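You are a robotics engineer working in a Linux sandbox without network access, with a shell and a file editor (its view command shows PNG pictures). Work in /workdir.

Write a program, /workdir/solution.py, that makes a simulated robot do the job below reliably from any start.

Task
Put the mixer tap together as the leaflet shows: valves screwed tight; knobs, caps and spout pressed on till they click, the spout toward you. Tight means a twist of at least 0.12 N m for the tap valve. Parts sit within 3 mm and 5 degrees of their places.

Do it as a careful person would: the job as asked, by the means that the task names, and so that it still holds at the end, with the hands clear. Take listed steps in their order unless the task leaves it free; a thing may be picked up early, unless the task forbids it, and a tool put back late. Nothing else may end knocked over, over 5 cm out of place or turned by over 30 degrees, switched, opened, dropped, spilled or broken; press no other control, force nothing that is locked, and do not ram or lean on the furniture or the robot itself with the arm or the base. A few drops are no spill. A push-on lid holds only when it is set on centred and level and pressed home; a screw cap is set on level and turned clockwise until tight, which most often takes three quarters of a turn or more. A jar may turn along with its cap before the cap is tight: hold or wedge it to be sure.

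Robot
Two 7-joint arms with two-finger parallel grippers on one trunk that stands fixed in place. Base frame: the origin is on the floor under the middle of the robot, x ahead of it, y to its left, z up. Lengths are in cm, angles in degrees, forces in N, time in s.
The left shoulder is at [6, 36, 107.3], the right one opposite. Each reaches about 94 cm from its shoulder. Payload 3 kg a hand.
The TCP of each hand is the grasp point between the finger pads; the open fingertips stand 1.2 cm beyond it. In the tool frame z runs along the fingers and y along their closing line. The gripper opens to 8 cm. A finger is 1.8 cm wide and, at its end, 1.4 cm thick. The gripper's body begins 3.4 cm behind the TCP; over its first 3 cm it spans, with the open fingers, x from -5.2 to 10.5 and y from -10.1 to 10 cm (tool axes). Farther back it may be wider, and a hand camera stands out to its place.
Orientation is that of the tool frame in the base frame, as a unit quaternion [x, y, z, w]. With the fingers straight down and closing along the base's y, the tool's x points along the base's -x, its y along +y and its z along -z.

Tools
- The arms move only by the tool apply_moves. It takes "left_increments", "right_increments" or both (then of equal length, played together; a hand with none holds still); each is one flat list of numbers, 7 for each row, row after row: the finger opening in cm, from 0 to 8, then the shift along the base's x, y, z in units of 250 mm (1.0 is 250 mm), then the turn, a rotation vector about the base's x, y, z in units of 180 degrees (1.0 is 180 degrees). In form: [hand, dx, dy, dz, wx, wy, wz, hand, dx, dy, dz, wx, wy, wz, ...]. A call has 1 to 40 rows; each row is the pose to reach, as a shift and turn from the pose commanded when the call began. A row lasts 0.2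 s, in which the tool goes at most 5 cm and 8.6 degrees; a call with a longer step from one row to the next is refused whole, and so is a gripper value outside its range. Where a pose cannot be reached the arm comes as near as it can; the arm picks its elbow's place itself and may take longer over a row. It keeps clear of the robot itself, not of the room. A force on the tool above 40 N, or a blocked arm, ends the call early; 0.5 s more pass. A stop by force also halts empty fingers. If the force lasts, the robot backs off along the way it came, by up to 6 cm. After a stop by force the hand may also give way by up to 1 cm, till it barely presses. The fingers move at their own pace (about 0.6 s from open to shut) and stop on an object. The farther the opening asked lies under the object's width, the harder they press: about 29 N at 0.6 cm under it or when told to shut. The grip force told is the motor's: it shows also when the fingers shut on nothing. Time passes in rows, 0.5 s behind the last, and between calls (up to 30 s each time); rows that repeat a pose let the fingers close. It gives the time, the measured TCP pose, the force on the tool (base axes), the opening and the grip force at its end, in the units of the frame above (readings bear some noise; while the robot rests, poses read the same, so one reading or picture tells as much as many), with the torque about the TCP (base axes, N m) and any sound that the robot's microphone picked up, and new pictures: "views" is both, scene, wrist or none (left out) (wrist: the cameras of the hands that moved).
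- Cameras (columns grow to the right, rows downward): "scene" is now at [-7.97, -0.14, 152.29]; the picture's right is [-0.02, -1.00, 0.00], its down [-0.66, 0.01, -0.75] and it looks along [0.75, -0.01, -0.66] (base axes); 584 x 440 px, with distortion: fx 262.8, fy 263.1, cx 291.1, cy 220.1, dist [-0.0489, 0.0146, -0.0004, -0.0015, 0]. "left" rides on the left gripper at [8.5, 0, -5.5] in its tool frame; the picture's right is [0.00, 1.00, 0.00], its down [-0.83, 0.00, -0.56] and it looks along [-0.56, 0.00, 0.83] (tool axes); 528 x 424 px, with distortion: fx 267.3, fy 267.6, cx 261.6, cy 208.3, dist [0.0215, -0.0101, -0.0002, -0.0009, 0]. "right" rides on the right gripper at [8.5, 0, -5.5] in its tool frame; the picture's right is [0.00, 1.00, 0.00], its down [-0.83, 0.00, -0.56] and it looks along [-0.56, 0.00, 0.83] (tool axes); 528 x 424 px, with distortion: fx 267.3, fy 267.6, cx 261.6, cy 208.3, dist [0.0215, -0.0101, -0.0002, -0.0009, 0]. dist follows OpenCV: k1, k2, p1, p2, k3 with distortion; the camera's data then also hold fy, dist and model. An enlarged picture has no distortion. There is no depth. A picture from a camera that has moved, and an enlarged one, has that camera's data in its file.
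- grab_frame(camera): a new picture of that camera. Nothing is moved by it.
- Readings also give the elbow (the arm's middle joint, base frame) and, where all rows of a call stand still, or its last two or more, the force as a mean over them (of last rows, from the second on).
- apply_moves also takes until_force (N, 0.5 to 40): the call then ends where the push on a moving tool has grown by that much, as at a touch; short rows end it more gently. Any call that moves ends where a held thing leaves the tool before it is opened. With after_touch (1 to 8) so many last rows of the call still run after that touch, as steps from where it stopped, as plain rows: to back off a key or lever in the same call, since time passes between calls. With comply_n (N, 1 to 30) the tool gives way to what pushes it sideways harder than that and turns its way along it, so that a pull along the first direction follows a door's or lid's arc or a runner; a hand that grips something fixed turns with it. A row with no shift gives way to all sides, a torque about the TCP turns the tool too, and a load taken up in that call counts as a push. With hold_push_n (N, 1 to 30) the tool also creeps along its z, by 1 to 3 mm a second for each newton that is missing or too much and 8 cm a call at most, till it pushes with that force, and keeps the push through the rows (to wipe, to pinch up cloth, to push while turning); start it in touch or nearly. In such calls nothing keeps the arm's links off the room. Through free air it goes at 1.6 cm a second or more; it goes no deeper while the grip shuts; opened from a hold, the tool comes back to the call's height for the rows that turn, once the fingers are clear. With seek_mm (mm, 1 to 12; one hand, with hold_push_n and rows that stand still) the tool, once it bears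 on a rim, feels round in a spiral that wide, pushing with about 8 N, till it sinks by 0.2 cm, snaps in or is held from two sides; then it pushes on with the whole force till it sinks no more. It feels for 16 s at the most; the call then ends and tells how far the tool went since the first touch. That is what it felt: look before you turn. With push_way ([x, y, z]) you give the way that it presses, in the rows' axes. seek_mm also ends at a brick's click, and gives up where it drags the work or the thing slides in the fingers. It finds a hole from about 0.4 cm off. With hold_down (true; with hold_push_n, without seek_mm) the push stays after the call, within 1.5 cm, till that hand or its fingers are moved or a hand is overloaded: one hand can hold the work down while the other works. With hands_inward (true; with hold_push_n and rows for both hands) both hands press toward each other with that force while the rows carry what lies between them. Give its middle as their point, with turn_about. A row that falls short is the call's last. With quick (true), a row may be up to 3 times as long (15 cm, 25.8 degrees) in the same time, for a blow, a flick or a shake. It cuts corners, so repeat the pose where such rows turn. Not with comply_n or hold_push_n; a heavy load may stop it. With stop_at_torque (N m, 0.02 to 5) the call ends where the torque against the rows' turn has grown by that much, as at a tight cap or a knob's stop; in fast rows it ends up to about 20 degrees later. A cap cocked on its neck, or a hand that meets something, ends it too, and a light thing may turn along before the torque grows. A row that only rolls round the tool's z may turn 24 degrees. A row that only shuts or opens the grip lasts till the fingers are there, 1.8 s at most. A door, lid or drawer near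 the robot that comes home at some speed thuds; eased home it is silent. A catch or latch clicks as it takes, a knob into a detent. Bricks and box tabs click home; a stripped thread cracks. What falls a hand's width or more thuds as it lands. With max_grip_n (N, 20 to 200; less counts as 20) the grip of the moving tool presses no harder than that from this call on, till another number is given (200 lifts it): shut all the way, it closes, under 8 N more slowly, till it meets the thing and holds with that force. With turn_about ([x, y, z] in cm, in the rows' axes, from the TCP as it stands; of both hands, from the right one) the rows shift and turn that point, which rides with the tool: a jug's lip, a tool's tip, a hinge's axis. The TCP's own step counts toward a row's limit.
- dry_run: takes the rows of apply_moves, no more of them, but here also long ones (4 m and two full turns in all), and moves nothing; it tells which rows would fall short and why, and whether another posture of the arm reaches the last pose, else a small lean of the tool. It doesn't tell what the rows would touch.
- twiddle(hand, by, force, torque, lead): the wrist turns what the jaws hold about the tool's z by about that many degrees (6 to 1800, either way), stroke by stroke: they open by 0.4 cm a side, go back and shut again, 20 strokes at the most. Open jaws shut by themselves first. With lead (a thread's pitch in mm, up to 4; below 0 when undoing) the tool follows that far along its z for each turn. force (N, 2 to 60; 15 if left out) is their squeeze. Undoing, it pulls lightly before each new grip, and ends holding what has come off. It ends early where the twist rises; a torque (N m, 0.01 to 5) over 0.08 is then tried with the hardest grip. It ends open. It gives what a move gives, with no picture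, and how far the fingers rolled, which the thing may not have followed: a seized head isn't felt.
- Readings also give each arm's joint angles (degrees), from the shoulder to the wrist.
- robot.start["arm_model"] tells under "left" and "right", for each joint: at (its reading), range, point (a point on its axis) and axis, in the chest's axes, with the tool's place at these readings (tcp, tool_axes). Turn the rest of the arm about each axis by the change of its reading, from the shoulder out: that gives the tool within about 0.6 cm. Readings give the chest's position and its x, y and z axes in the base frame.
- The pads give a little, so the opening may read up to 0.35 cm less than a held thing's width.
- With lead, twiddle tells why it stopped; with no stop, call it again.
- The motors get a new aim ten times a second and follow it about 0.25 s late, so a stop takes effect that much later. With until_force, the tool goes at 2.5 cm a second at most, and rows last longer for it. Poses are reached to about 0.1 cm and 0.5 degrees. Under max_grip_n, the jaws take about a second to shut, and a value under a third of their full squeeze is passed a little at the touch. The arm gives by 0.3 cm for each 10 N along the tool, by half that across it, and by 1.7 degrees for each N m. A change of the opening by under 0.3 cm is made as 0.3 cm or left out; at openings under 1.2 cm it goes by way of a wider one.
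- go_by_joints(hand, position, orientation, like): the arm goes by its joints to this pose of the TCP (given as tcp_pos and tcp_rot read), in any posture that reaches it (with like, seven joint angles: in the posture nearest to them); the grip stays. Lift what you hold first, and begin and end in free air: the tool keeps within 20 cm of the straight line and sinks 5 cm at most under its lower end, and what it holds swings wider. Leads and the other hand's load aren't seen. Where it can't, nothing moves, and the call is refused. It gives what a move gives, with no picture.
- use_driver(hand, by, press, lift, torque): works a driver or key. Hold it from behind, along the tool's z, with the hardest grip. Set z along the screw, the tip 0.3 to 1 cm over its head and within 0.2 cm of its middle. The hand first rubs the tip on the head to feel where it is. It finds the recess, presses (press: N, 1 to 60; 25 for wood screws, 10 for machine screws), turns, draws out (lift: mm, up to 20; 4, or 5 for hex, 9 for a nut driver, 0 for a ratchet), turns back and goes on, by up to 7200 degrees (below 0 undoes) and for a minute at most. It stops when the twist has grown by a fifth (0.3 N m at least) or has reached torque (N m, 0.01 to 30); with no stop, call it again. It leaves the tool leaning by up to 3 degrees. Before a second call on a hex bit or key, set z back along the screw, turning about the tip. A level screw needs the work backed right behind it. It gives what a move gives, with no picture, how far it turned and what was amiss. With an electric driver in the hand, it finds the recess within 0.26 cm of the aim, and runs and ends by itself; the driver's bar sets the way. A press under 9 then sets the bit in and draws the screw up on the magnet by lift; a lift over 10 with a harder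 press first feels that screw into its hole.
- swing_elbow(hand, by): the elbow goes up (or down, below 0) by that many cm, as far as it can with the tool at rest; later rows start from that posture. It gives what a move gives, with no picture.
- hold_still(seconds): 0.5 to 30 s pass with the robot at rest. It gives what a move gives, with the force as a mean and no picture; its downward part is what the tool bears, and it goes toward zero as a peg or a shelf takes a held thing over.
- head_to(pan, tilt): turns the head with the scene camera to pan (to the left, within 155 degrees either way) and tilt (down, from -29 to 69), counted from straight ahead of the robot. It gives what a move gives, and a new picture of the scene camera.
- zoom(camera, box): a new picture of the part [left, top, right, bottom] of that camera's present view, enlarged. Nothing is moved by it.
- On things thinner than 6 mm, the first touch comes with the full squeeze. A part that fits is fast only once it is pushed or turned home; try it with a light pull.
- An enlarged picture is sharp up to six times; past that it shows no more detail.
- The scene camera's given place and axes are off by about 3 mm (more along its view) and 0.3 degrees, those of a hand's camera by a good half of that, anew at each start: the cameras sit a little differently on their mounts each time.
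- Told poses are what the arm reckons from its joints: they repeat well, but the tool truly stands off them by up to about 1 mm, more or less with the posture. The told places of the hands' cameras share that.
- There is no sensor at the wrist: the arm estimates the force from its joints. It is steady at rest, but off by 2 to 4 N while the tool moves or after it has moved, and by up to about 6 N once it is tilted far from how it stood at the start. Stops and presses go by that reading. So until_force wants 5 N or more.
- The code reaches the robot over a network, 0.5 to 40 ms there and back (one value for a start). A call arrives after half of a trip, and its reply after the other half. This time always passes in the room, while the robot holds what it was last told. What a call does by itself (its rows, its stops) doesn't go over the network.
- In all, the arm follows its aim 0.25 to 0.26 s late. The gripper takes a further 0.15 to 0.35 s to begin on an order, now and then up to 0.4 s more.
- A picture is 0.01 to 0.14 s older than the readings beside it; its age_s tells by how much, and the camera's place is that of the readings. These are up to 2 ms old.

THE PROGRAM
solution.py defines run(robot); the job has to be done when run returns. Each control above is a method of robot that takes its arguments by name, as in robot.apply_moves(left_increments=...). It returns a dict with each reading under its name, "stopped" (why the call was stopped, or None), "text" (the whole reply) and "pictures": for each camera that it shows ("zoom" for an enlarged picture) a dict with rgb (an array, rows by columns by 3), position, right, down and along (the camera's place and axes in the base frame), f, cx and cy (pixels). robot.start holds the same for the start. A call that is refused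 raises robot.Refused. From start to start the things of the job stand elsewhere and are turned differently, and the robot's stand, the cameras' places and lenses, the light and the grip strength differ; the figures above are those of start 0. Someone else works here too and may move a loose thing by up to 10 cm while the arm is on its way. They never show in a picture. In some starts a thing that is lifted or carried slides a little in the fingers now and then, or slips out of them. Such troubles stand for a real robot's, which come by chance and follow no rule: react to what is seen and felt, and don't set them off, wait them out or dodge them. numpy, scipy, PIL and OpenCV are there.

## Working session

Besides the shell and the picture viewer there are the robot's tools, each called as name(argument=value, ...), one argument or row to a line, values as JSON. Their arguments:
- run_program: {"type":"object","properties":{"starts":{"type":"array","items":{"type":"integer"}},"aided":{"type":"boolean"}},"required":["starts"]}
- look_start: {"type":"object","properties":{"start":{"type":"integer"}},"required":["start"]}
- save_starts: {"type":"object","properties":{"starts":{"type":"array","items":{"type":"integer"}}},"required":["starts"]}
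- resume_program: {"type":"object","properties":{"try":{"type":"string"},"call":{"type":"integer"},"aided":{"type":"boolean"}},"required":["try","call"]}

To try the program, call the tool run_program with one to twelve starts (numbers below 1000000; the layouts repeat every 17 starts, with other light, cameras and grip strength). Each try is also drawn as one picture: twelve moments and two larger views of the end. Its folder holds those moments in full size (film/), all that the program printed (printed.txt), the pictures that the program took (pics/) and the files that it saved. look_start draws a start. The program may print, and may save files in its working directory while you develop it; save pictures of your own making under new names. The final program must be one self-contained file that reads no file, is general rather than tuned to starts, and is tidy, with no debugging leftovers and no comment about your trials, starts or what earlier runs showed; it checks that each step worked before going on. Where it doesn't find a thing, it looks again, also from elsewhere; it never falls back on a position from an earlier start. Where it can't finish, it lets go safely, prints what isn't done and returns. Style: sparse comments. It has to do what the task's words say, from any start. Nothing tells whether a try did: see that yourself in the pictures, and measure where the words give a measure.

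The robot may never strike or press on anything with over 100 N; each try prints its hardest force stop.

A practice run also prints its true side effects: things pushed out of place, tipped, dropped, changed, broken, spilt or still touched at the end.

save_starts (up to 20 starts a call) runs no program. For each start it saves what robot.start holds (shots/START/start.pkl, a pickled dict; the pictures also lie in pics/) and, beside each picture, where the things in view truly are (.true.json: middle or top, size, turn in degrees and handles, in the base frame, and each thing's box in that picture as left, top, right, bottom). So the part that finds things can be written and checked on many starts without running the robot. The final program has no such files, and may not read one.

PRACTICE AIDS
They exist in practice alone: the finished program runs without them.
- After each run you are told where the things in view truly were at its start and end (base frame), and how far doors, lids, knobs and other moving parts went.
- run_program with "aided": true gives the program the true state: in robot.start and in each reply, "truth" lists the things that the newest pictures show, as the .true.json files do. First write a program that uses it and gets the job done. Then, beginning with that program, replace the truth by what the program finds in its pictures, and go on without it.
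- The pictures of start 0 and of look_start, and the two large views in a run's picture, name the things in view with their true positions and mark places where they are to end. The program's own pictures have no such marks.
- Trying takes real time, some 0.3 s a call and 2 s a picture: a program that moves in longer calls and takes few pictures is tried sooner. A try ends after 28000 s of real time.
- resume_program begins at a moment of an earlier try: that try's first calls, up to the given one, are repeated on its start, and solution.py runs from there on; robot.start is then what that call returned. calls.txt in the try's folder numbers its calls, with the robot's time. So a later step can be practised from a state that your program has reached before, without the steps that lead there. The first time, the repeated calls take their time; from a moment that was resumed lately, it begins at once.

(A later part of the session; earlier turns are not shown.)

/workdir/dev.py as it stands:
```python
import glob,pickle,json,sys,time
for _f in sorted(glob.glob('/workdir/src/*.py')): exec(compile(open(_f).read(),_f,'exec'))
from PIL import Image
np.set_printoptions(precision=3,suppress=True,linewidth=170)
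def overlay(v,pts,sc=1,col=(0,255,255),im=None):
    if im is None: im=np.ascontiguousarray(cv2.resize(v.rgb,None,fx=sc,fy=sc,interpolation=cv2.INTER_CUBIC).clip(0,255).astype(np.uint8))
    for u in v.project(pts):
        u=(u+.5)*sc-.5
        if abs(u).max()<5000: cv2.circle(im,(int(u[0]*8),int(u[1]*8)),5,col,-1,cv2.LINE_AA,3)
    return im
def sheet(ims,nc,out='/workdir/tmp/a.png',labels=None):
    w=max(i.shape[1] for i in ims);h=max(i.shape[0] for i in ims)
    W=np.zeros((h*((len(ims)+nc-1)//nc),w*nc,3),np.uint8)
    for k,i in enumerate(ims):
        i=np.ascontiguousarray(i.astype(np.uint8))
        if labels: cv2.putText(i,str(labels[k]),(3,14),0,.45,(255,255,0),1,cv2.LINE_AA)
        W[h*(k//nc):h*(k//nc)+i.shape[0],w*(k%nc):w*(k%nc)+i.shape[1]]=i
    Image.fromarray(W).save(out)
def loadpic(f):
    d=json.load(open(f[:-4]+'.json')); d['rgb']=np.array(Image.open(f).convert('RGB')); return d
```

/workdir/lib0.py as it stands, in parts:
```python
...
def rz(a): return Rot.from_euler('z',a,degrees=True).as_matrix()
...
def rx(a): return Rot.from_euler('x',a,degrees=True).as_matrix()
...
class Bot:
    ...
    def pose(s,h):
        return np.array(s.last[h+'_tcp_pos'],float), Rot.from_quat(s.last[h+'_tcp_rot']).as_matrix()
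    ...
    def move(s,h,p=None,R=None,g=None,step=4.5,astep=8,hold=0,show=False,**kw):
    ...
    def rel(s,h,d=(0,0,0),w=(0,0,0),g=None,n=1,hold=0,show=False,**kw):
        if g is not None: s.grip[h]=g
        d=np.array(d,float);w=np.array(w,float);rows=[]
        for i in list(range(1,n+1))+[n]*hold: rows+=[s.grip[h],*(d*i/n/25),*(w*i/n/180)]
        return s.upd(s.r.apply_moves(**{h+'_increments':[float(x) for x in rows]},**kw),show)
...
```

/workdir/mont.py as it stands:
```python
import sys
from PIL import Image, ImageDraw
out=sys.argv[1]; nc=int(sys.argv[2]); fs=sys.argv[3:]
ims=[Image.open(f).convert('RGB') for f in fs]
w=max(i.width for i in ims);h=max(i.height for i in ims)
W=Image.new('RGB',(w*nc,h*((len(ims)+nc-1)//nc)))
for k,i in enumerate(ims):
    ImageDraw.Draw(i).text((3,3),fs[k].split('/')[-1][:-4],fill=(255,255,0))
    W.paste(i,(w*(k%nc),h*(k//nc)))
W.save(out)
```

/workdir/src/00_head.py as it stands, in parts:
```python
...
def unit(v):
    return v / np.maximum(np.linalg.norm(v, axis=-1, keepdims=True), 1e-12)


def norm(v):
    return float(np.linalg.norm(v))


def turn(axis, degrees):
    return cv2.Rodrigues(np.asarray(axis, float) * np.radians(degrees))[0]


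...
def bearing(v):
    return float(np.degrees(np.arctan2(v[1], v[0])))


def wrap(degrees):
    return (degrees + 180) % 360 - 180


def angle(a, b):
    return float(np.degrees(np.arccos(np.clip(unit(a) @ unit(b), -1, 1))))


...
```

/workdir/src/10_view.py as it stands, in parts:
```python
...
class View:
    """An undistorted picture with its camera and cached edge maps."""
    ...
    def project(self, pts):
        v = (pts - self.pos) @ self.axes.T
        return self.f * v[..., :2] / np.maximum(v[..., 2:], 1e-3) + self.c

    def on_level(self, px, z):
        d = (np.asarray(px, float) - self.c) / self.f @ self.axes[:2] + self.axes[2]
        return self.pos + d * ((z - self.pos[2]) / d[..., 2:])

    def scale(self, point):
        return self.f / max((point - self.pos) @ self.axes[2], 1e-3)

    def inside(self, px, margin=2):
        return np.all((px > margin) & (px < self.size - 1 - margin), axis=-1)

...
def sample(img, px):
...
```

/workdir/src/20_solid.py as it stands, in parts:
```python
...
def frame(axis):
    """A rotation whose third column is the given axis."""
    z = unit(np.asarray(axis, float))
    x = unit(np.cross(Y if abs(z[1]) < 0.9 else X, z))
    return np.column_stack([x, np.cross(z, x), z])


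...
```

View /workdir/tmp/a.png

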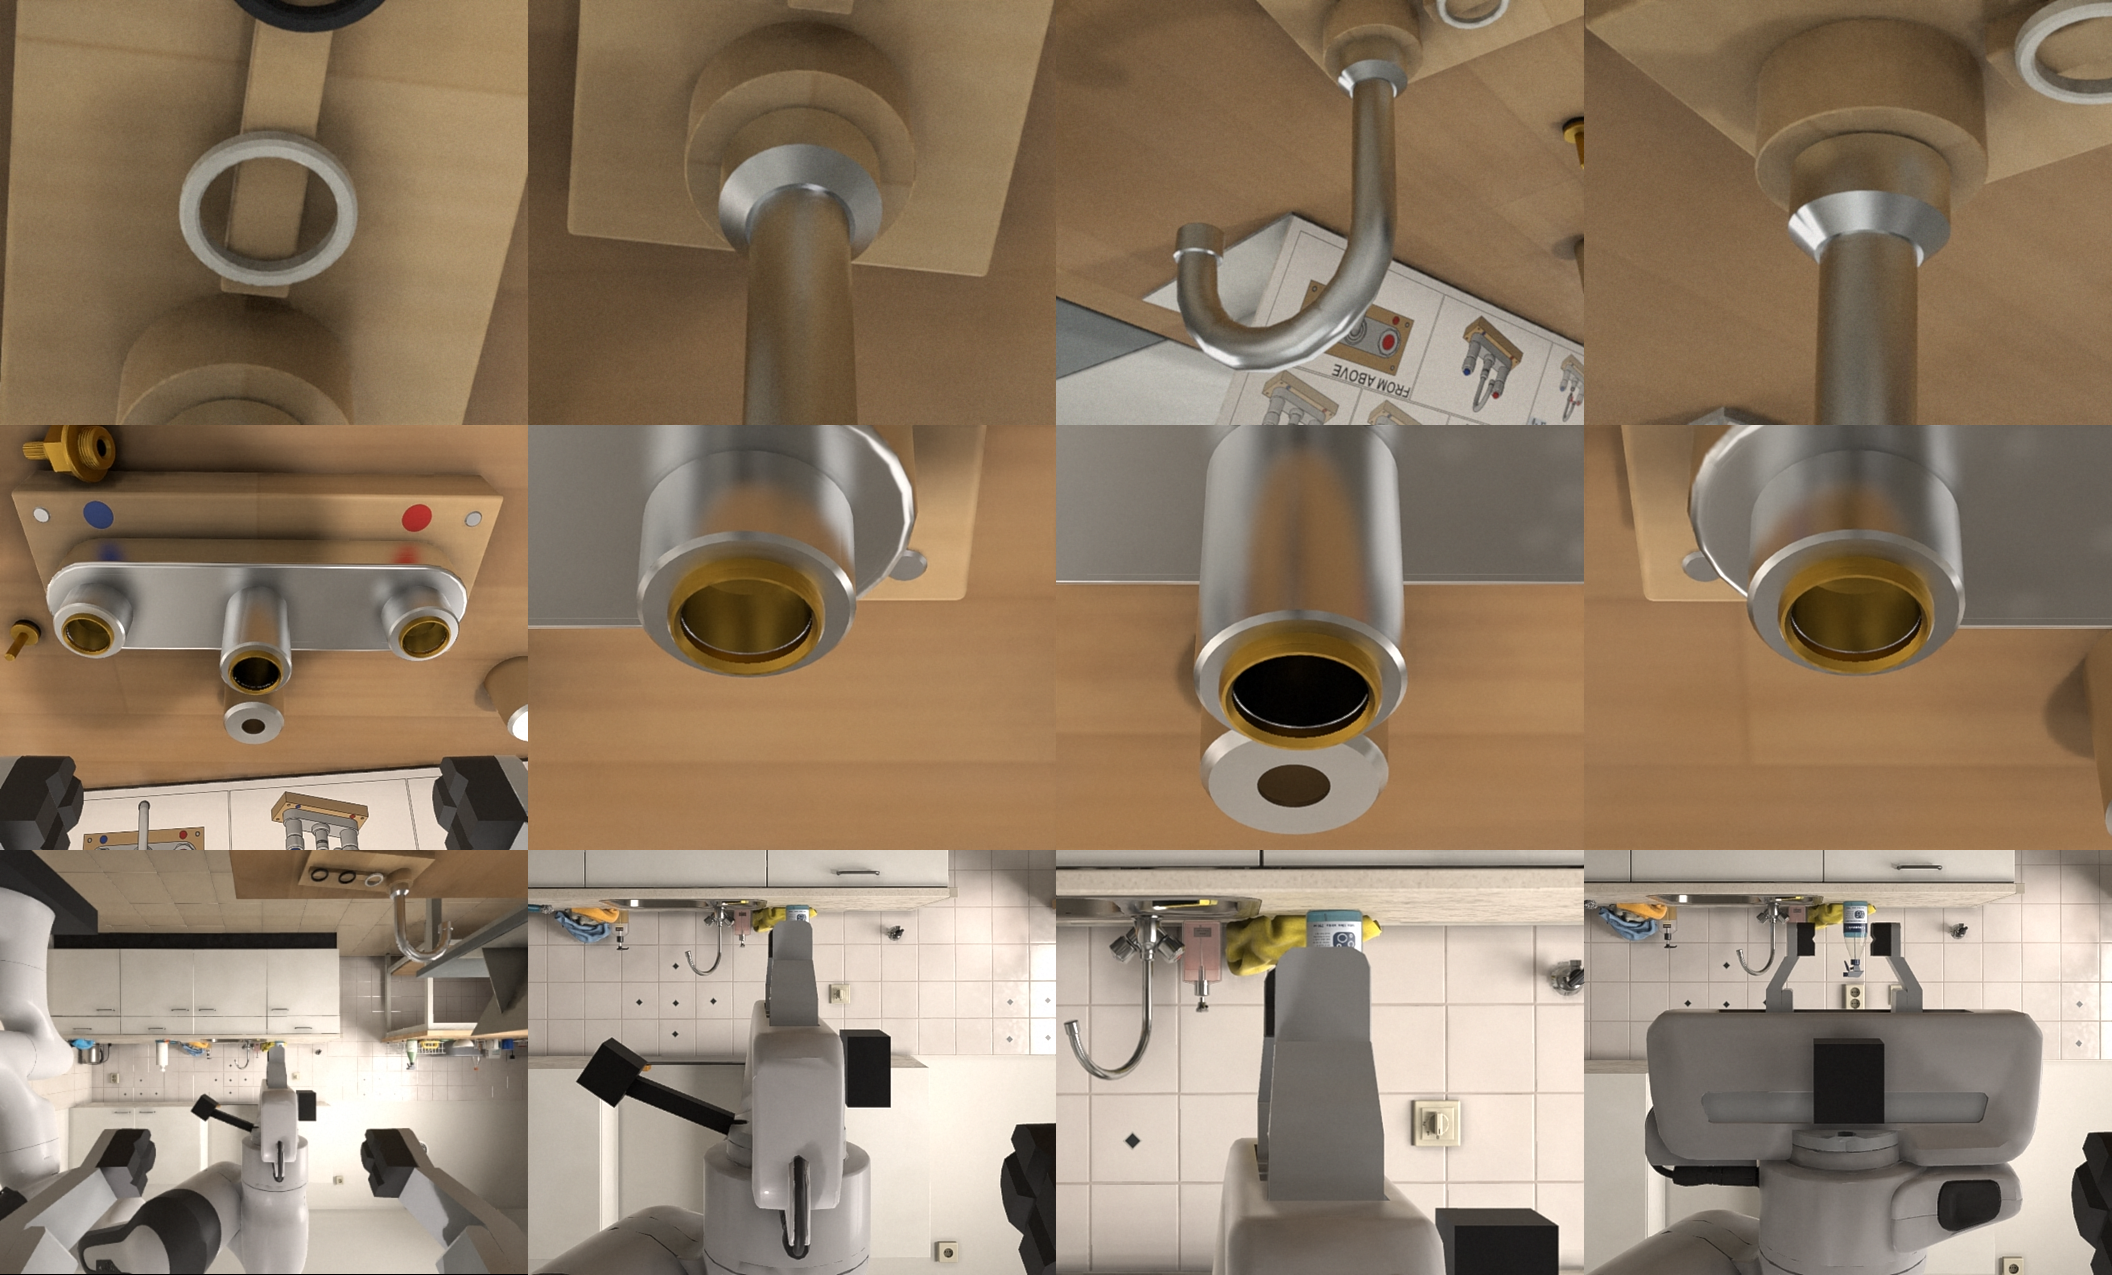

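```bash
cd /workdir && python - <<'E'
import pickle
s=pickle.load(open('shots/0/start.pkl','rb'))
print(s.keys()); print(s['arm_model']['left']); print(s['pictures']['scene'].keys())
print({k:v for k,v in s['pictures']['scene'].items() if k!='rgb'})
E
cat runs/010_start14/calls.txt | head -20; grep -v '^$' runs/010_start14/printed.txt | head -20; grep -rh -i -A3 "dry" runs/*/printed.txt | head -20
```

```text
dict_keys(['stopped', 'text', 'time_s', 'left_tcp_pos', 'left_tcp_rot', 'left_wrist_force', 'left_torque', 'left_opening', 'left_grip_force', 'left_joint angles', 'left_elbow', 'right_tcp_pos', 'right_tcp_rot', 'right_wrist_force', 'right_torque', 'right_opening', 'right_grip_force', 'right_joint angles', 'right_elbow', 'chest position', 'chest axes', 'head pan, tilt', 'pictures', 'arm_model'])
{'at': [8.57, 0.45, 2.3, 114.01, -0.12, 65.51, 10.76], 'range': [[-164.0, 164.0], [-99.0, 99.0], [-164.0, 164.0], [6.0, 174.0], [-164.0, 164.0], [-33.0, 179.0], [-209.0, 119.0]], 'point': [[6.0, 36.0, 0.0], [6.0, 36.0, 0.0], [6.25, 35.96, 31.6], [14.35, 34.41, 31.53], [52.03, 27.16, 23.14], [52.03, 27.16, 23.14], [60.68, 25.51, 12.45]], 'axis': [[0.0, 0.0, -1.0], [0.1491, 0.9888, 0.0], [-0.0078, 0.0012, -1.0], [0.1887, 0.982, -0.0003], [-0.8939, 0.1719, 0.4141], [0.1895, 0.9819, 0.0016], [-0.0008, -0.0015, 1.0]], 'slides': [False, False, False, False, False, False, False], 'tcp': [60.68, 25.53, 2.45], 'tool_axes': [[-1.0, 0.003, -0.0008], [0.003, 1.0, 0.0015], [0.0008, 0.0015, -1.0]]}
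dict_keys(['position', 'right', 'down', 'along', 'f', 'cx', 'cy', 'fy', 'dist', 'model', 'age_s', 'rgb'])
{'position': array([-7.9700e+00, -1.4000e-01,  1.5229e+02]), 'right': array([-0.0165, -0.9999,  0.    ]), 'down': array([-0.6561,  0.0108, -0.7546]), 'along': array([ 0.7545, -0.0124, -0.6562]), 'f': 262.8, 'cx': 291.1, 'cy': 220.1, 'fy': 263.1, 'dist': array([-0.0489,  0.0146, -0.0004, -0.0015,  0.    ]), 'model': 'radial', 'age_s': 0.043}
1 3.3 s apply_moves
2 5.4 s apply_moves
3 7.3 s apply_moves
4 7.3 s zoom
5 7.3 s zoom
6 9.7 s apply_moves
7 9.7 s zoom
8 9.7 s zoom
9 12.1 s apply_moves
10 12.1 s zoom
11 12.1 s zoom
12 13.6 s apply_moves
13 15.2 s apply_moves
14 15.2 s zoom
15 18.5 s apply_moves
16 18.5 s zoom
17 21.1 s apply_moves
18 21.1 s zoom
19 23.5 s apply_moves
20 23.5 s zoom
```

```bash
cd /workdir && cat > src/30_arm.py <<'E'
# ---------------------------------------------------------------- kinematics

def spin(axes, radians):
    """Rotation matrices about unit axes, for arrays of either."""
    k = np.cross(np.eye(3), np.asarray(axes, float)[..., None, :])
    a = np.asarray(radians, float)[..., None, None]
    return np.eye(3) + np.sin(a) * k + (1 - np.cos(a)) * (k @ k)


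def swing(a, b):
    """The shortest rotation that takes direction a to direction b."""
    axis = np.cross(a, b)
    return turn(unit(axis) if norm(axis) > 1e-9 else frame(a)[:, 0], angle(a, b))


def twist(first, second):
    """The roll about the tool's z between two orientations."""
    return bearing((swing(first[:, 2], second[:, 2]) @ first).T @ second[:, 0])


class Arm:
    """Forward and inverse kinematics of one arm, for many poses at once."""

    def __init__(self, start, name):
        model = start["arm_model"][name]
        chest, origin = np.array(start["chest axes"], float), np.array(start["chest position"], float)
        self.home = np.array(model["at"], float)
        self.points = origin + np.array(model["point"]) @ chest
        self.axes = unit(np.array(model["axis"]) @ chest)
        self.tcp = origin + np.array(model["tcp"]) @ chest
        self.tool = Rotation.from_matrix((np.array(model["tool_axes"]) @ chest).T).as_matrix()
        self.shoulder = self.points[1]
        self.low, self.high = (np.array(model["range"], float) + [5, -5]).T
        self.low[3] = 40

    def forward(self, q):
        steps = spin(self.axes, np.radians(q - self.home))
        rot, shift = np.tile(np.eye(3), (len(q), 1, 1)), np.zeros((len(q), 3))
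        points, axes = [], []
        for i in range(7):
            points.append(rot @ self.points[i] + shift)
            axes.append(rot @ self.axes[i])
            rot = rot @ steps[:, i]
            shift = points[-1] - rot @ self.points[i]
        return rot @ self.tcp + shift, rot @ self.tool, np.stack(points, 1), np.stack(axes, 1)

    def guess(self, pos, rot):
        wrist = pos - 20 * rot[:, :, 2] - self.shoulder
        q = np.tile([0.0, 20, 0, 95, 0, 65, 0], (len(pos), 1))
        q[:, 0] = np.degrees(np.arctan2(wrist[:, 1], wrist[:, 0])) * self.axes[0, 2]
        _, now, _, axes = self.forward(q)
        bent = spin(unit(np.cross(now[:, :, 2], rot[:, :, 2])),
                    np.arccos(np.clip((now[:, :, 2] * rot[:, :, 2]).sum(1), -1, 1))) @ now
        roll = np.degrees(np.arctan2((np.cross(bent[:, :, 0], rot[:, :, 0]) * rot[:, :, 2]).sum(1),
                                     (bent[:, :, 0] * rot[:, :, 0]).sum(1)))
        middle = (self.low[6] + self.high[6]) / 2
        q[:, 6] = middle + wrap(roll * np.sign((axes[:, 6] * now[:, :, 2]).sum(1)) - middle)
        return q

    def solve(self, pos, rot, q=None):
        """Joint angles for each pose, and whether the pose is reached."""
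        q = np.clip(self.guess(pos, rot) if q is None else q, self.low, self.high)
        for i in range(36):
            now, tool, points, axes = self.forward(q)
            miss = np.hstack([(pos - now) / 30,
                              Rotation.from_matrix(rot @ tool.transpose(0, 2, 1)).as_rotvec()])
            jac = np.concatenate([np.cross(axes, now[:, None] - points) / 30, axes], 2)
            free = np.ones_like(q)
            rest = np.radians(q) * [0, 0, -0.3, 0, -0.05, 0, 0] * (i < 24)
            for _ in range(2):
                j = jac * free[..., None]
                left = miss - np.einsum("nj,njk->nk", rest, j)
                gram = j.transpose(0, 2, 1) @ j + 1e-3 * np.eye(6)
                step = rest * free + (j @ np.linalg.solve(gram, left[..., None]))[..., 0]
                free = free * ~(((q <= self.low) & (step < 0)) | ((q >= self.high) & (step > 0)))
            step /= np.maximum(1, np.abs(step).max(1, keepdims=True) / 0.35)
            q = np.clip(q + np.degrees(step), self.low, self.high)
        return q, np.abs(miss).max(1) < 0.002

    def roll_between(self, q0, q1):
        """The tool's roll, with its winding, on the way from one posture to another."""
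        tools = self.forward(np.linspace(q0, q1, 9))[1]
        summed = sum(twist(a, b) for a, b in zip(tools, tools[1:]))
        return summed + wrap(twist(tools[0], tools[-1]) - summed)
E
cat > solution.py <<'E'
import sys; sys.path.insert(0,'/workdir')
from lib0 import *
def run(robot):
    b=Bot(robot)
    r=robot.dry_run(left_increments=[8,1.2,0,-1,0,0,0]); print({k:v for k,v in r.items() if k!='pictures'})
    r=robot.dry_run(left_increments=[8,.2,0,-.5,0,0,0]); print({k:v for k,v in r.items() if k!='pictures'})
    # small steps
    h='left'
    b.move(h,[70,15,92],DOWN,hold=2); print(b.pose(h)[0])
    for d in ([.05,0,0],[.05,0,0],[-.05,0,0],[-.05,0,0],[0,.05,0],[0,.05,0],[0,-.05,0],[0,-.02,0],[0,0,-.05],[0,0,-.05],[0,0,0],[0,0,-3],[0,0,3],[0,0,-3]):
        p0=b.pose(h)[0]; b.rel(h,d,hold=1); print(d,b.pose(h)[0]-p0,b.last['left_wrist_force'],b.last['time_s'])
    # hands close together
    b.move('left',[50,20,105],rz(90)@DOWN,g=2)
    RA=rx(75)@rz(90)@DOWN
    print(RA)
    b.move('right',[50,-15,100],RA,g=2.2,hold=2,show=True)
    b.move('right',[50,0,100],RA,hold=2,show=True)
    b.move('left',[50,0,110],rz(90)@DOWN,hold=2,show=True)
    for z in (106,104,103,102.2):
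        b.move('left',[50,0,z],rz(90)@DOWN,hold=2,show=True,views='both' if z<103 else 'none')
E
cat > t8.py <<'E'
from dev import *
s=pickle.load(open('shots/14/start.pkl','rb')); A=Arm(s,'left')
d=pickle.load(open('runs/010_start14/cal.pkl','rb'))
P=np.array([t[1][0] for t in d['tap']]);R=np.array([t[1][1] for t in d['tap']])
t=time.time(); q,ok=A.solve(P,R); print(time.time()-t,ok); print(q[:8])
DOWN=np.diag([-1.,1,-1])
for tilt in (0,10,20,30,40,60):
    r=np.arange(70,92,.25); P=A.shoulder*[1,1,0]+r[:,None]*X+[0,0,76]
    q,ok=A.solve(P,np.tile(turn(Y,-tilt)@DOWN,(len(r),1,1))); print(tilt,r[ok].max(),q[ok][-1])
print(A.roll_between(A.home,A.solve(P[:1],(turn(Z,-175)@DOWN)[None])[0][0]))
E
python t8.py
```

```text
0.024430513381958008 [ True  True  True  True  True  True  True  True  True  True  True  True  True  True  True  True  True  True  True  True  True]
[[  21.768   18.111    0.006  123.626    0.061   38.365   21.608]
 [  21.699   18.199   -0.022  123.519   -0.236   38.338  112.023]
 [  21.616   17.981    0.     123.774    0.004   38.356 -196.201]
 [  21.602   18.131    0.014  123.613    0.158   38.298  111.409]
 [  21.806   18.152   -0.007  123.624   -0.07    38.114   21.737]
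 [  21.732   18.27     0.008  123.494    0.088   38.382  -68.17 ]
 [  15.22    22.728   -0.03   116.076   -0.276   41.363   15.398]
 [  15.156   22.933   -0.01   115.998   -0.086   41.165  105.047]]
0 79.5 [ 0.003 76.661  0.007 40.    -0.01  63.302  0.002]
10 82.5 [ 0.006 77.318 -0.    41.565 -0.003 51.113  0.   ]
20 85.25 [ 0.005 80.13   0.001 40.    -0.006 39.859  0.002]
30 87.0 [ 0.006 81.361 -0.002 42.203 -0.006 26.432  0.004]
40 88.25 [ 0.006 84.877 -0.003 40.804 -0.008 14.315  0.007]
60 87.75 [  0.013  91.257  -0.015  40.843   0.019 -12.103  -0.006]
174.91978600480468
```

run_program(
  starts=[1],
  aided=true,
)

```text
start 1: the program ran to its end; ended at 31 s after 25 calls; force stops 0; side effects: none; picture: runs/011_start1/film.png
truly, at the start (base frame, cm): valve seal middle [42.0, 0.1, 76.4], turned 130.0 degrees; valve seal middle [45.2, -3.8, 76.4], turned 130.0 degrees; spout ring middle [48.4, -7.6, 76.4], turned 130.0 degrees; spout collar middle [75.6, 37.1, 74.6], turned 81.0 degrees; flow insert middle [59.5, 28.4, 74.8], turned -46.0 degrees; washer jumper middle [48.4, 20.5, 75.4], turned 71.0 degrees; valve shroud middle [81.1, 21.7, 76.1], turned 27.0 degrees; washer jumper middle [45.9, 13.3, 75.4], turned 34.0 degrees; valve shroud middle [62.9, 4.8, 76.1], turned -102.0 degrees; tap valve middle [72.3, 13.2, 75.1], turned 175.0 degrees; tap knob middle [84.4, 30.6, 75.5], turned -158.0 degrees; red index cap middle [81.2, 43.6, 74.8], turned 61.0 degrees; tap valve middle [57.8, 34.7, 75.1], turned 139.0 degrees; tap knob middle [76.2, 51.5, 75.5], turned -109.0 degrees; blue index cap middle [36.2, 7.2, 74.8], turned 101.0 degrees; swan-neck spout middle [54.4, -14.7, 83.1], turned 40.0 degrees
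truly, at the end (base frame, cm): valve seal middle [42.0, 0.1, 76.4], turned 130.0 degrees; valve seal middle [45.2, -3.8, 76.4], turned 130.0 degrees; spout ring middle [48.4, -7.6, 76.4], turned 130.0 degrees; spout collar middle [75.6, 37.1, 74.6], turned 81.0 degrees; flow insert middle [59.5, 28.4, 74.8], turned -46.0 degrees; washer jumper middle [48.4, 20.5, 75.4], turned 71.0 degrees; valve shroud middle [81.1, 21.7, 76.1], turned 27.0 degrees; washer jumper middle [45.9, 13.3, 75.4], turned 34.0 degrees; valve shroud middle [62.9, 4.8, 76.1], turned -102.0 degrees; tap valve middle [72.3, 13.2, 75.1], turned 175.0 degrees; tap knob middle [84.4, 30.6, 75.5], turned -158.0 degrees; tap valve middle [57.8, 34.7, 75.1], turned 139.0 degrees; tap knob middle [76.2, 51.5, 75.5], turned -109.0 degrees; blue index cap middle [36.2, 7.2, 74.8], turned 101.0 degrees; swan-neck spout middle [54.4, -14.7, 83.1], turned 40.0 degrees; parts board middle [47.0, -5.9, 75.7], turned -140.0 degrees
t_force: [2.7, -0.6, 2.0]
left_mean force: [2.48, -0.84, 1.26]
left_torque: [0.15, 0.27, 0.08]
left_opening: 2.04
left_grip_force: 0.0
left_joint angles: [-65.7, -28.0, 96.9, 115.2, 31.3, 64.8, 107.6]
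left_elbow: [7.01, 18.3, 134.7]
right_tcp_pos: [49.95, 0.02, 100.04]
right_tcp_rot: [0.561, -0.559, -0.432, -0.432]
right_wrist_force: [-3.1, 2.3, -1.5]
right_mean force: [-3.06, 2.31, -1.53]
right_torque: [0.08, -0.04, -0.71]
right_opening: 2.16
right_grip_force: 0.0
right_joint angles: [50.6, 8.8, -26.5, 134.8, 102.5, 66.8, -141.3]
right_elbow: [16.49, -28.99, 137.4]
left joints allow a turn about the tool's z of: [330.0, -20.0]
chest position: [0.01, -0.0, 107.31]
chest axes: [[1.0, 0.0, 0.0], [0.0, 1.0, 0.0], [0.0, 0.0, 1.0]]
head pan, tilt: [2.3, 50.3]
time_s: 29.4
left_tcp_pos: [50.04, 0.05, 103.01]
left_tcp_rot: [-0.707, 0.707, 0.0, -0.002]
left_wrist_force: [1.5, -1.6, 0.5]
left_mean force: [1.59, -1.39, 0.52]
left_torque: [0.31, 0.12, 0.06]
left_opening: 2.04
left_grip_force: 0.1
left_joint angles: [-66.8, -28.5, 98.3, 115.8, 32.1, 63.7, 107.1]
left_elbow: [7.2, 17.99, 134.48]
right_tcp_pos: [49.95, 0.02, 100.04]
right_tcp_rot: [0.561, -0.559, -0.432, -0.432]
right_wrist_force: [-3.5, 2.8, -1.2]
right_mean force: [-3.53, 2.79, -1.28]
right_torque: [0.0, -0.08, -0.71]
right_opening: 2.16
right_grip_force: 0.1
right_joint angles: [50.6, 8.8, -26.5, 134.8, 102.5, 66.8, -141.3]
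right_elbow: [16.49, -28.99, 137.4]
left joints allow a turn about the tool's z of: [330.0, -20.0]
chest position: [0.01, -0.0, 107.31]
chest axes: [[1.0, 0.0, 0.0], [0.0, 1.0, 0.0], [0.0, 0.0, 1.0]]
head pan, tilt: [2.3, 50.3]
time_s: 30.5
left_tcp_pos: [50.07, -0.09, 102.35]
left_tcp_rot: [0.707, -0.707, -0.002, -0.001]
left_wrist_force: [0.9, -0.2, 5.9]
left_mean force: [0.84, -0.37, 5.65]
left_torque: [0.26, 0.11, 0.08]
left_opening: 2.04
left_grip_force: 0.1
left_joint angles: [-67.6, -29.3, 99.4, 115.8, 32.5, 63.3, 107.0]
left_elbow: [7.2, 17.49, 134.21]
right_tcp_pos: [49.97, -0.03, 99.92]
right_tcp_rot: [0.56, -0.559, -0.433, -0.432]
right_wrist_force: [-2.0, 2.5, -6.0]
right_mean force: [-1.65, 2.33, -5.91]
right_torque: [0.07, -0.01, -0.57]
right_opening: 2.18
right_grip_force: 0.2
right_joint angles: [50.5, 9.0, -26.5, 134.8, 102.6, 67.0, -141.4]
right_elbow: [16.59, -28.9, 137.4]
left joints allow a turn about the tool's z of: [330.0, -20.0]
chest position: [0.01, -0.0, 107.31]
chest axes: [[1.0, 0.0, 0.0], [0.0, 1.0, 0.0], [0.0, 0.0, 1.0]]
head pan, tilt: [2.3, 50.3]
```

```bash
cd /workdir && head -18 runs/011_start1/printed.txt | cut -c1-900; grep -E "joint angles" runs/011_start1/printed.txt | head -6; ls runs/011_start1/pics; python mont.py tmp/a.png 3 runs/011_start1/pics/*{left,right,scene}.png
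```

```text
{'stopped': None, 'text': 'every row is in reach', 'every row is in reach': '', 'truth': [{'name': 'valve seal', 'centre': [42.0, 0.1, 76.4], 'size': [3.0, 3.0, 0.4], 'yaw': 130.0, 'tilt': 0, 'foot_top_z': [76.2, 76.6]}, {'name': 'valve seal', 'centre': [45.2, -3.8, 76.4], 'size': [3.0, 3.0, 0.4], 'yaw': 130.0, 'tilt': 0, 'foot_top_z': [76.2, 76.6]}, {'name': 'spout ring', 'centre': [48.4, -7.6, 76.4], 'size': [3.0, 3.0, 0.4], 'yaw': 130.0, 'tilt': 0, 'foot_top_z': [76.2, 76.6]}, {'name': 'spout collar', 'centre': [75.6, 37.1, 74.6], 'size': [4.6, 4.6, 1.3], 'yaw': 81.0, 'tilt': 0, 'foot_top_z': [74.0, 75.3]}, {'name': 'flow insert', 'centre': [59.5, 28.4, 74.8], 'size': [1.8, 1.8, 1.6], 'yaw': -46.0, 'tilt': 0, 'foot_top_z': [74.0, 75.6]}, {'name': 'washer jumper', 'centre': [48.4, 20.5, 75.4], 'size': [1.7, 1.7, 2.9], 'yaw': 71.0, 'tilt': 0, 'foot_top_z': [74.0, 76.9]}, {'name': 'valve
{'stopped': None, 'text': 'every row is in reach', 'every row is in reach': '', 'truth': [{'name': 'valve seal', 'centre': [42.0, 0.1, 76.4], 'size': [3.0, 3.0, 0.4], 'yaw': 130.0, 'tilt': 0, 'foot_top_z': [76.2, 76.6]}, {'name': 'valve seal', 'centre': [45.2, -3.8, 76.4], 'size': [3.0, 3.0, 0.4], 'yaw': 130.0, 'tilt': 0, 'foot_top_z': [76.2, 76.6]}, {'name': 'spout ring', 'centre': [48.4, -7.6, 76.4], 'size': [3.0, 3.0, 0.4], 'yaw': 130.0, 'tilt': 0, 'foot_top_z': [76.2, 76.6]}, {'name': 'spout collar', 'centre': [75.6, 37.1, 74.6], 'size': [4.6, 4.6, 1.3], 'yaw': 81.0, 'tilt': 0, 'foot_top_z': [74.0, 75.3]}, {'name': 'flow insert', 'centre': [59.5, 28.4, 74.8], 'size': [1.8, 1.8, 1.6], 'yaw': -46.0, 'tilt': 0, 'foot_top_z': [74.0, 75.6]}, {'name': 'washer jumper', 'centre': [48.4, 20.5, 75.4], 'size': [1.7, 1.7, 2.9], 'yaw': 71.0, 'tilt': 0, 'foot_top_z': [74.0, 76.9]}, {'name':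 'valve
[69.98 15.03 91.99]
[0.05, 0, 0] [ 0.09  0.04 -0.04] [2.0, 0.2, 0.6] 3.5
[0.05, 0, 0] [ 0.   -0.01  0.  ] [2.0, 0.3, 0.4] 4.4
[-0.05, 0, 0] [0.   0.   0.01] [2.2, 0.3, 0.5] 5.3
[-0.05, 0, 0] [-0.12 -0.04  0.01] [1.9, 0.7, 0.4] 6.2
[0, 0.05, 0] [0.   0.01 0.  ] [1.7, 0.6, 0.5] 7.1
[0, 0.05, 0] [ 0.    0.1  -0.01] [1.4, 0.4, 0.1] 8.0
[0, -0.05, 0] [-0.01 -0.13  0.03] [1.7, 0.4, -0.2] 8.9
[0, -0.02, 0] [ 0.    0.01 -0.01] [1.5, 0.3, -0.2] 9.8
[0, 0, -0.05] [0.   0.   0.01] [1.5, 0.3, -0.1] 10.7
[0, 0, -0.05] [ 0.02  0.03 -0.13] [1.1, 0.1, 0.2] 11.6
[0, 0, 0] [0.   0.   0.01] [1.3, -0.1, 0.1] 12.6
[0, 0, -3] [-0.01 -0.01 -2.99] [0.0, -0.1, -0.4] 13.5
[0, 0, 3] [0.03 0.   3.02] [1.8, 0.9, -0.5] 14.4
[0, 0, -3] [-0.03  0.   -3.05] [1.0, 1.8, -0.3] 15.3
[[-2.22044605e-16 -1.00000000e+00  0.00000000e+00]
left_joint angles: [17.7, -12.1, 2.1, 135.4, 0.7, 56.7, 109.3]
right_joint angles: [42.5, 3.2, -38.5, 141.7, 85.4, 76.9, -143.1]
left_joint angles: [17.7, -12.1, 2.1, 135.4, 0.7, 56.7, 109.3]
right_joint angles: [50.6, 8.8, -26.5, 134.8, 102.5, 66.8, -141.3]
left_joint angles: [-62.4, -15.9, 95.6, 110.7, 17.3, 68.5, 116.9]
right_joint angles: [50.6, 8.8, -26.5, 134.8, 102.5, 66.8, -141.3]
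000_left.json
000_left.png
000_right.json
000_right.png
000_scene.json
000_scene.png
030_left.json
030_left.png
030_scene.json
030_scene.png
```

View /workdir/tmp/a.png

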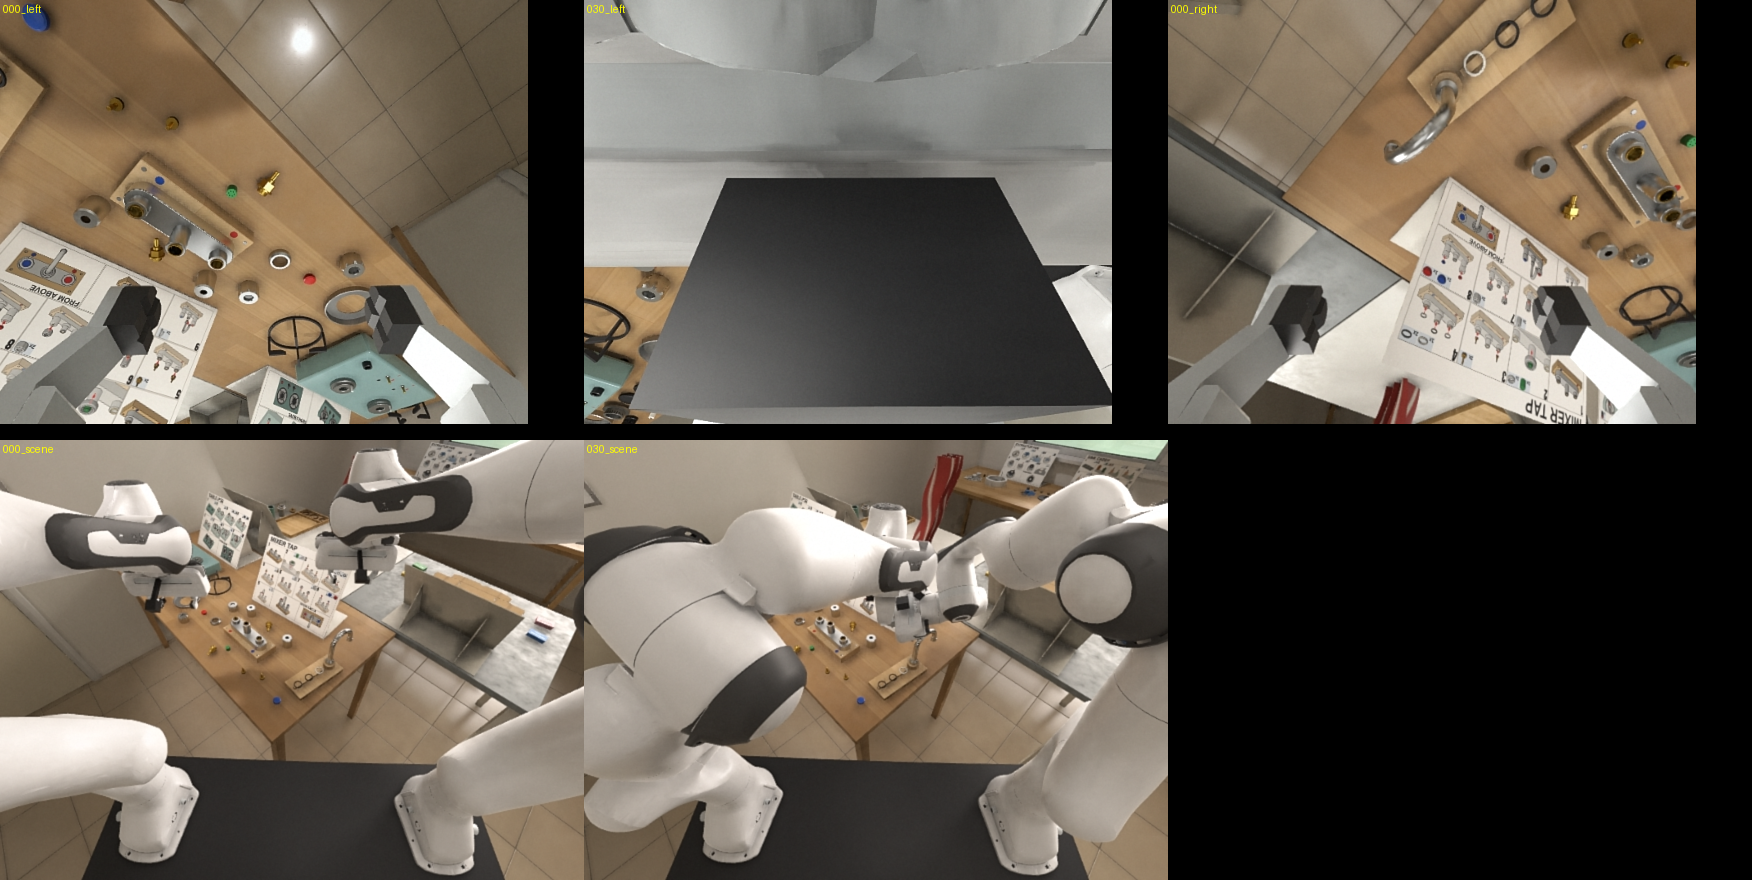

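```bash
cd /workdir
cat > t9.py <<'E'
from dev import *
def tap_of(s):
    V=[View(p) for p in s['scene']]
    best=None; dots={'r':[],'b':[]}
    for v in V:
        r,g,b=cv2.GaussianBlur(v.rgb,(0,0),1).transpose(2,0,1)+5
        for k,m in (('r',(r>1.8*g)&(r>1.6*b)),('b',(b>1.2*r)&(b>1.12*g))):
            n,lab,st,cen=cv2.connectedComponentsWithStats(m.astype(np.uint8))
            for i in range(1,n):
                P=v.on_level(cen[i],77); a=st[i,4]/v.scale(P)**2
                if .35<a<1.6: dots[k].append(P)
    c=[(abs(norm(a-b)-15.2),a,b) for a in dots['r'] for b in dots['b'] if (a[0]+b[0])/2<80]
    e,a,b=min(c,key=lambda t:t[0]); left=unit(a-b); back=np.cross(left,Z)
    return (a+b)/2+3.8*back,left,back,e
if __name__=='__main__':
  ims=[];TP={}
  for n in range(17):
    s=pickle.load(open(f'sv/{n}.pkl','rb')); C,left,back,e=tap_of(s); print(n,C,bearing(back),e); TP[n]=(C,left,back)
    u,w=np.meshgrid(np.arange(55,-45,-.2),np.arange(35,-30,-.2)); P=C*[1,1,0]+u[...,None]*left+w[...,None]*back+74*Z
    im=np.zeros(P.shape,np.float32)
    for p in s['scene']:
        v=View(p); px=v.project(P); m=v.inside(px); im[m]=sample(v.rgb,px)[m]
    im=np.ascontiguousarray(im.astype(np.uint8))
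    for k in (15,20,25): cv2.line(im,(0,int((35-k)*5)),(20,int((35-k)*5)),(0,255,0))
    ims.append(im)
  sheet(ims[:16],4,labels=list(range(17))); pickle.dump(TP,open('taps.pkl','wb'))
E
python t9.py
```

```text
0 [75.794  5.543 77.   ] -0.1384933049003956 0.07446486163329702
1 [64.484 20.369 77.   ] -44.6495498841313 0.01913714216718887
2 [75.223 10.37  77.   ] 0.4860607520708571 0.0008856787918194442
3 [65.712 -6.416 77.   ] -90.09216594093334 0.17844255226634154
4 [75.747  4.406 77.   ] -0.06581784677983175 0.06305128314282271
5 [76.873  4.308 77.   ] -0.37024383907467096 0.1377846076742255
6 [75.762  4.69  77.   ] 0.29589200140257715 0.012298575784472021
7 [75.52   4.327 77.   ] -0.14328729180786287 0.08024406788947047
8 [76.495 -4.815 77.   ] 0.11225840320748014 0.05375149855921357
9 [75.371 -4.856 77.   ] 0.21113477391915278 0.06818387237390411
10 [63.706 20.137 77.   ] -44.84306505181823 0.0962979006152338
11 [77.336  5.515 77.   ] -0.26739564773394675 0.17966532940909374
12 [76.336 14.601 77.   ] -0.15983081095640989 0.0607134273065526
13 [ 76.401 -14.668  77.   ] -120.1777313142437 2.113605455155003
14 [64.006 20.24  77.   ] -45.07915488306712 0.13428957232447836
15 [71.875 13.458 77.   ] -45.025115941543326 0.051958870090849985
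16 [75.713  9.855 77.   ] 0.13866233063071318 0.1426262990416607
```

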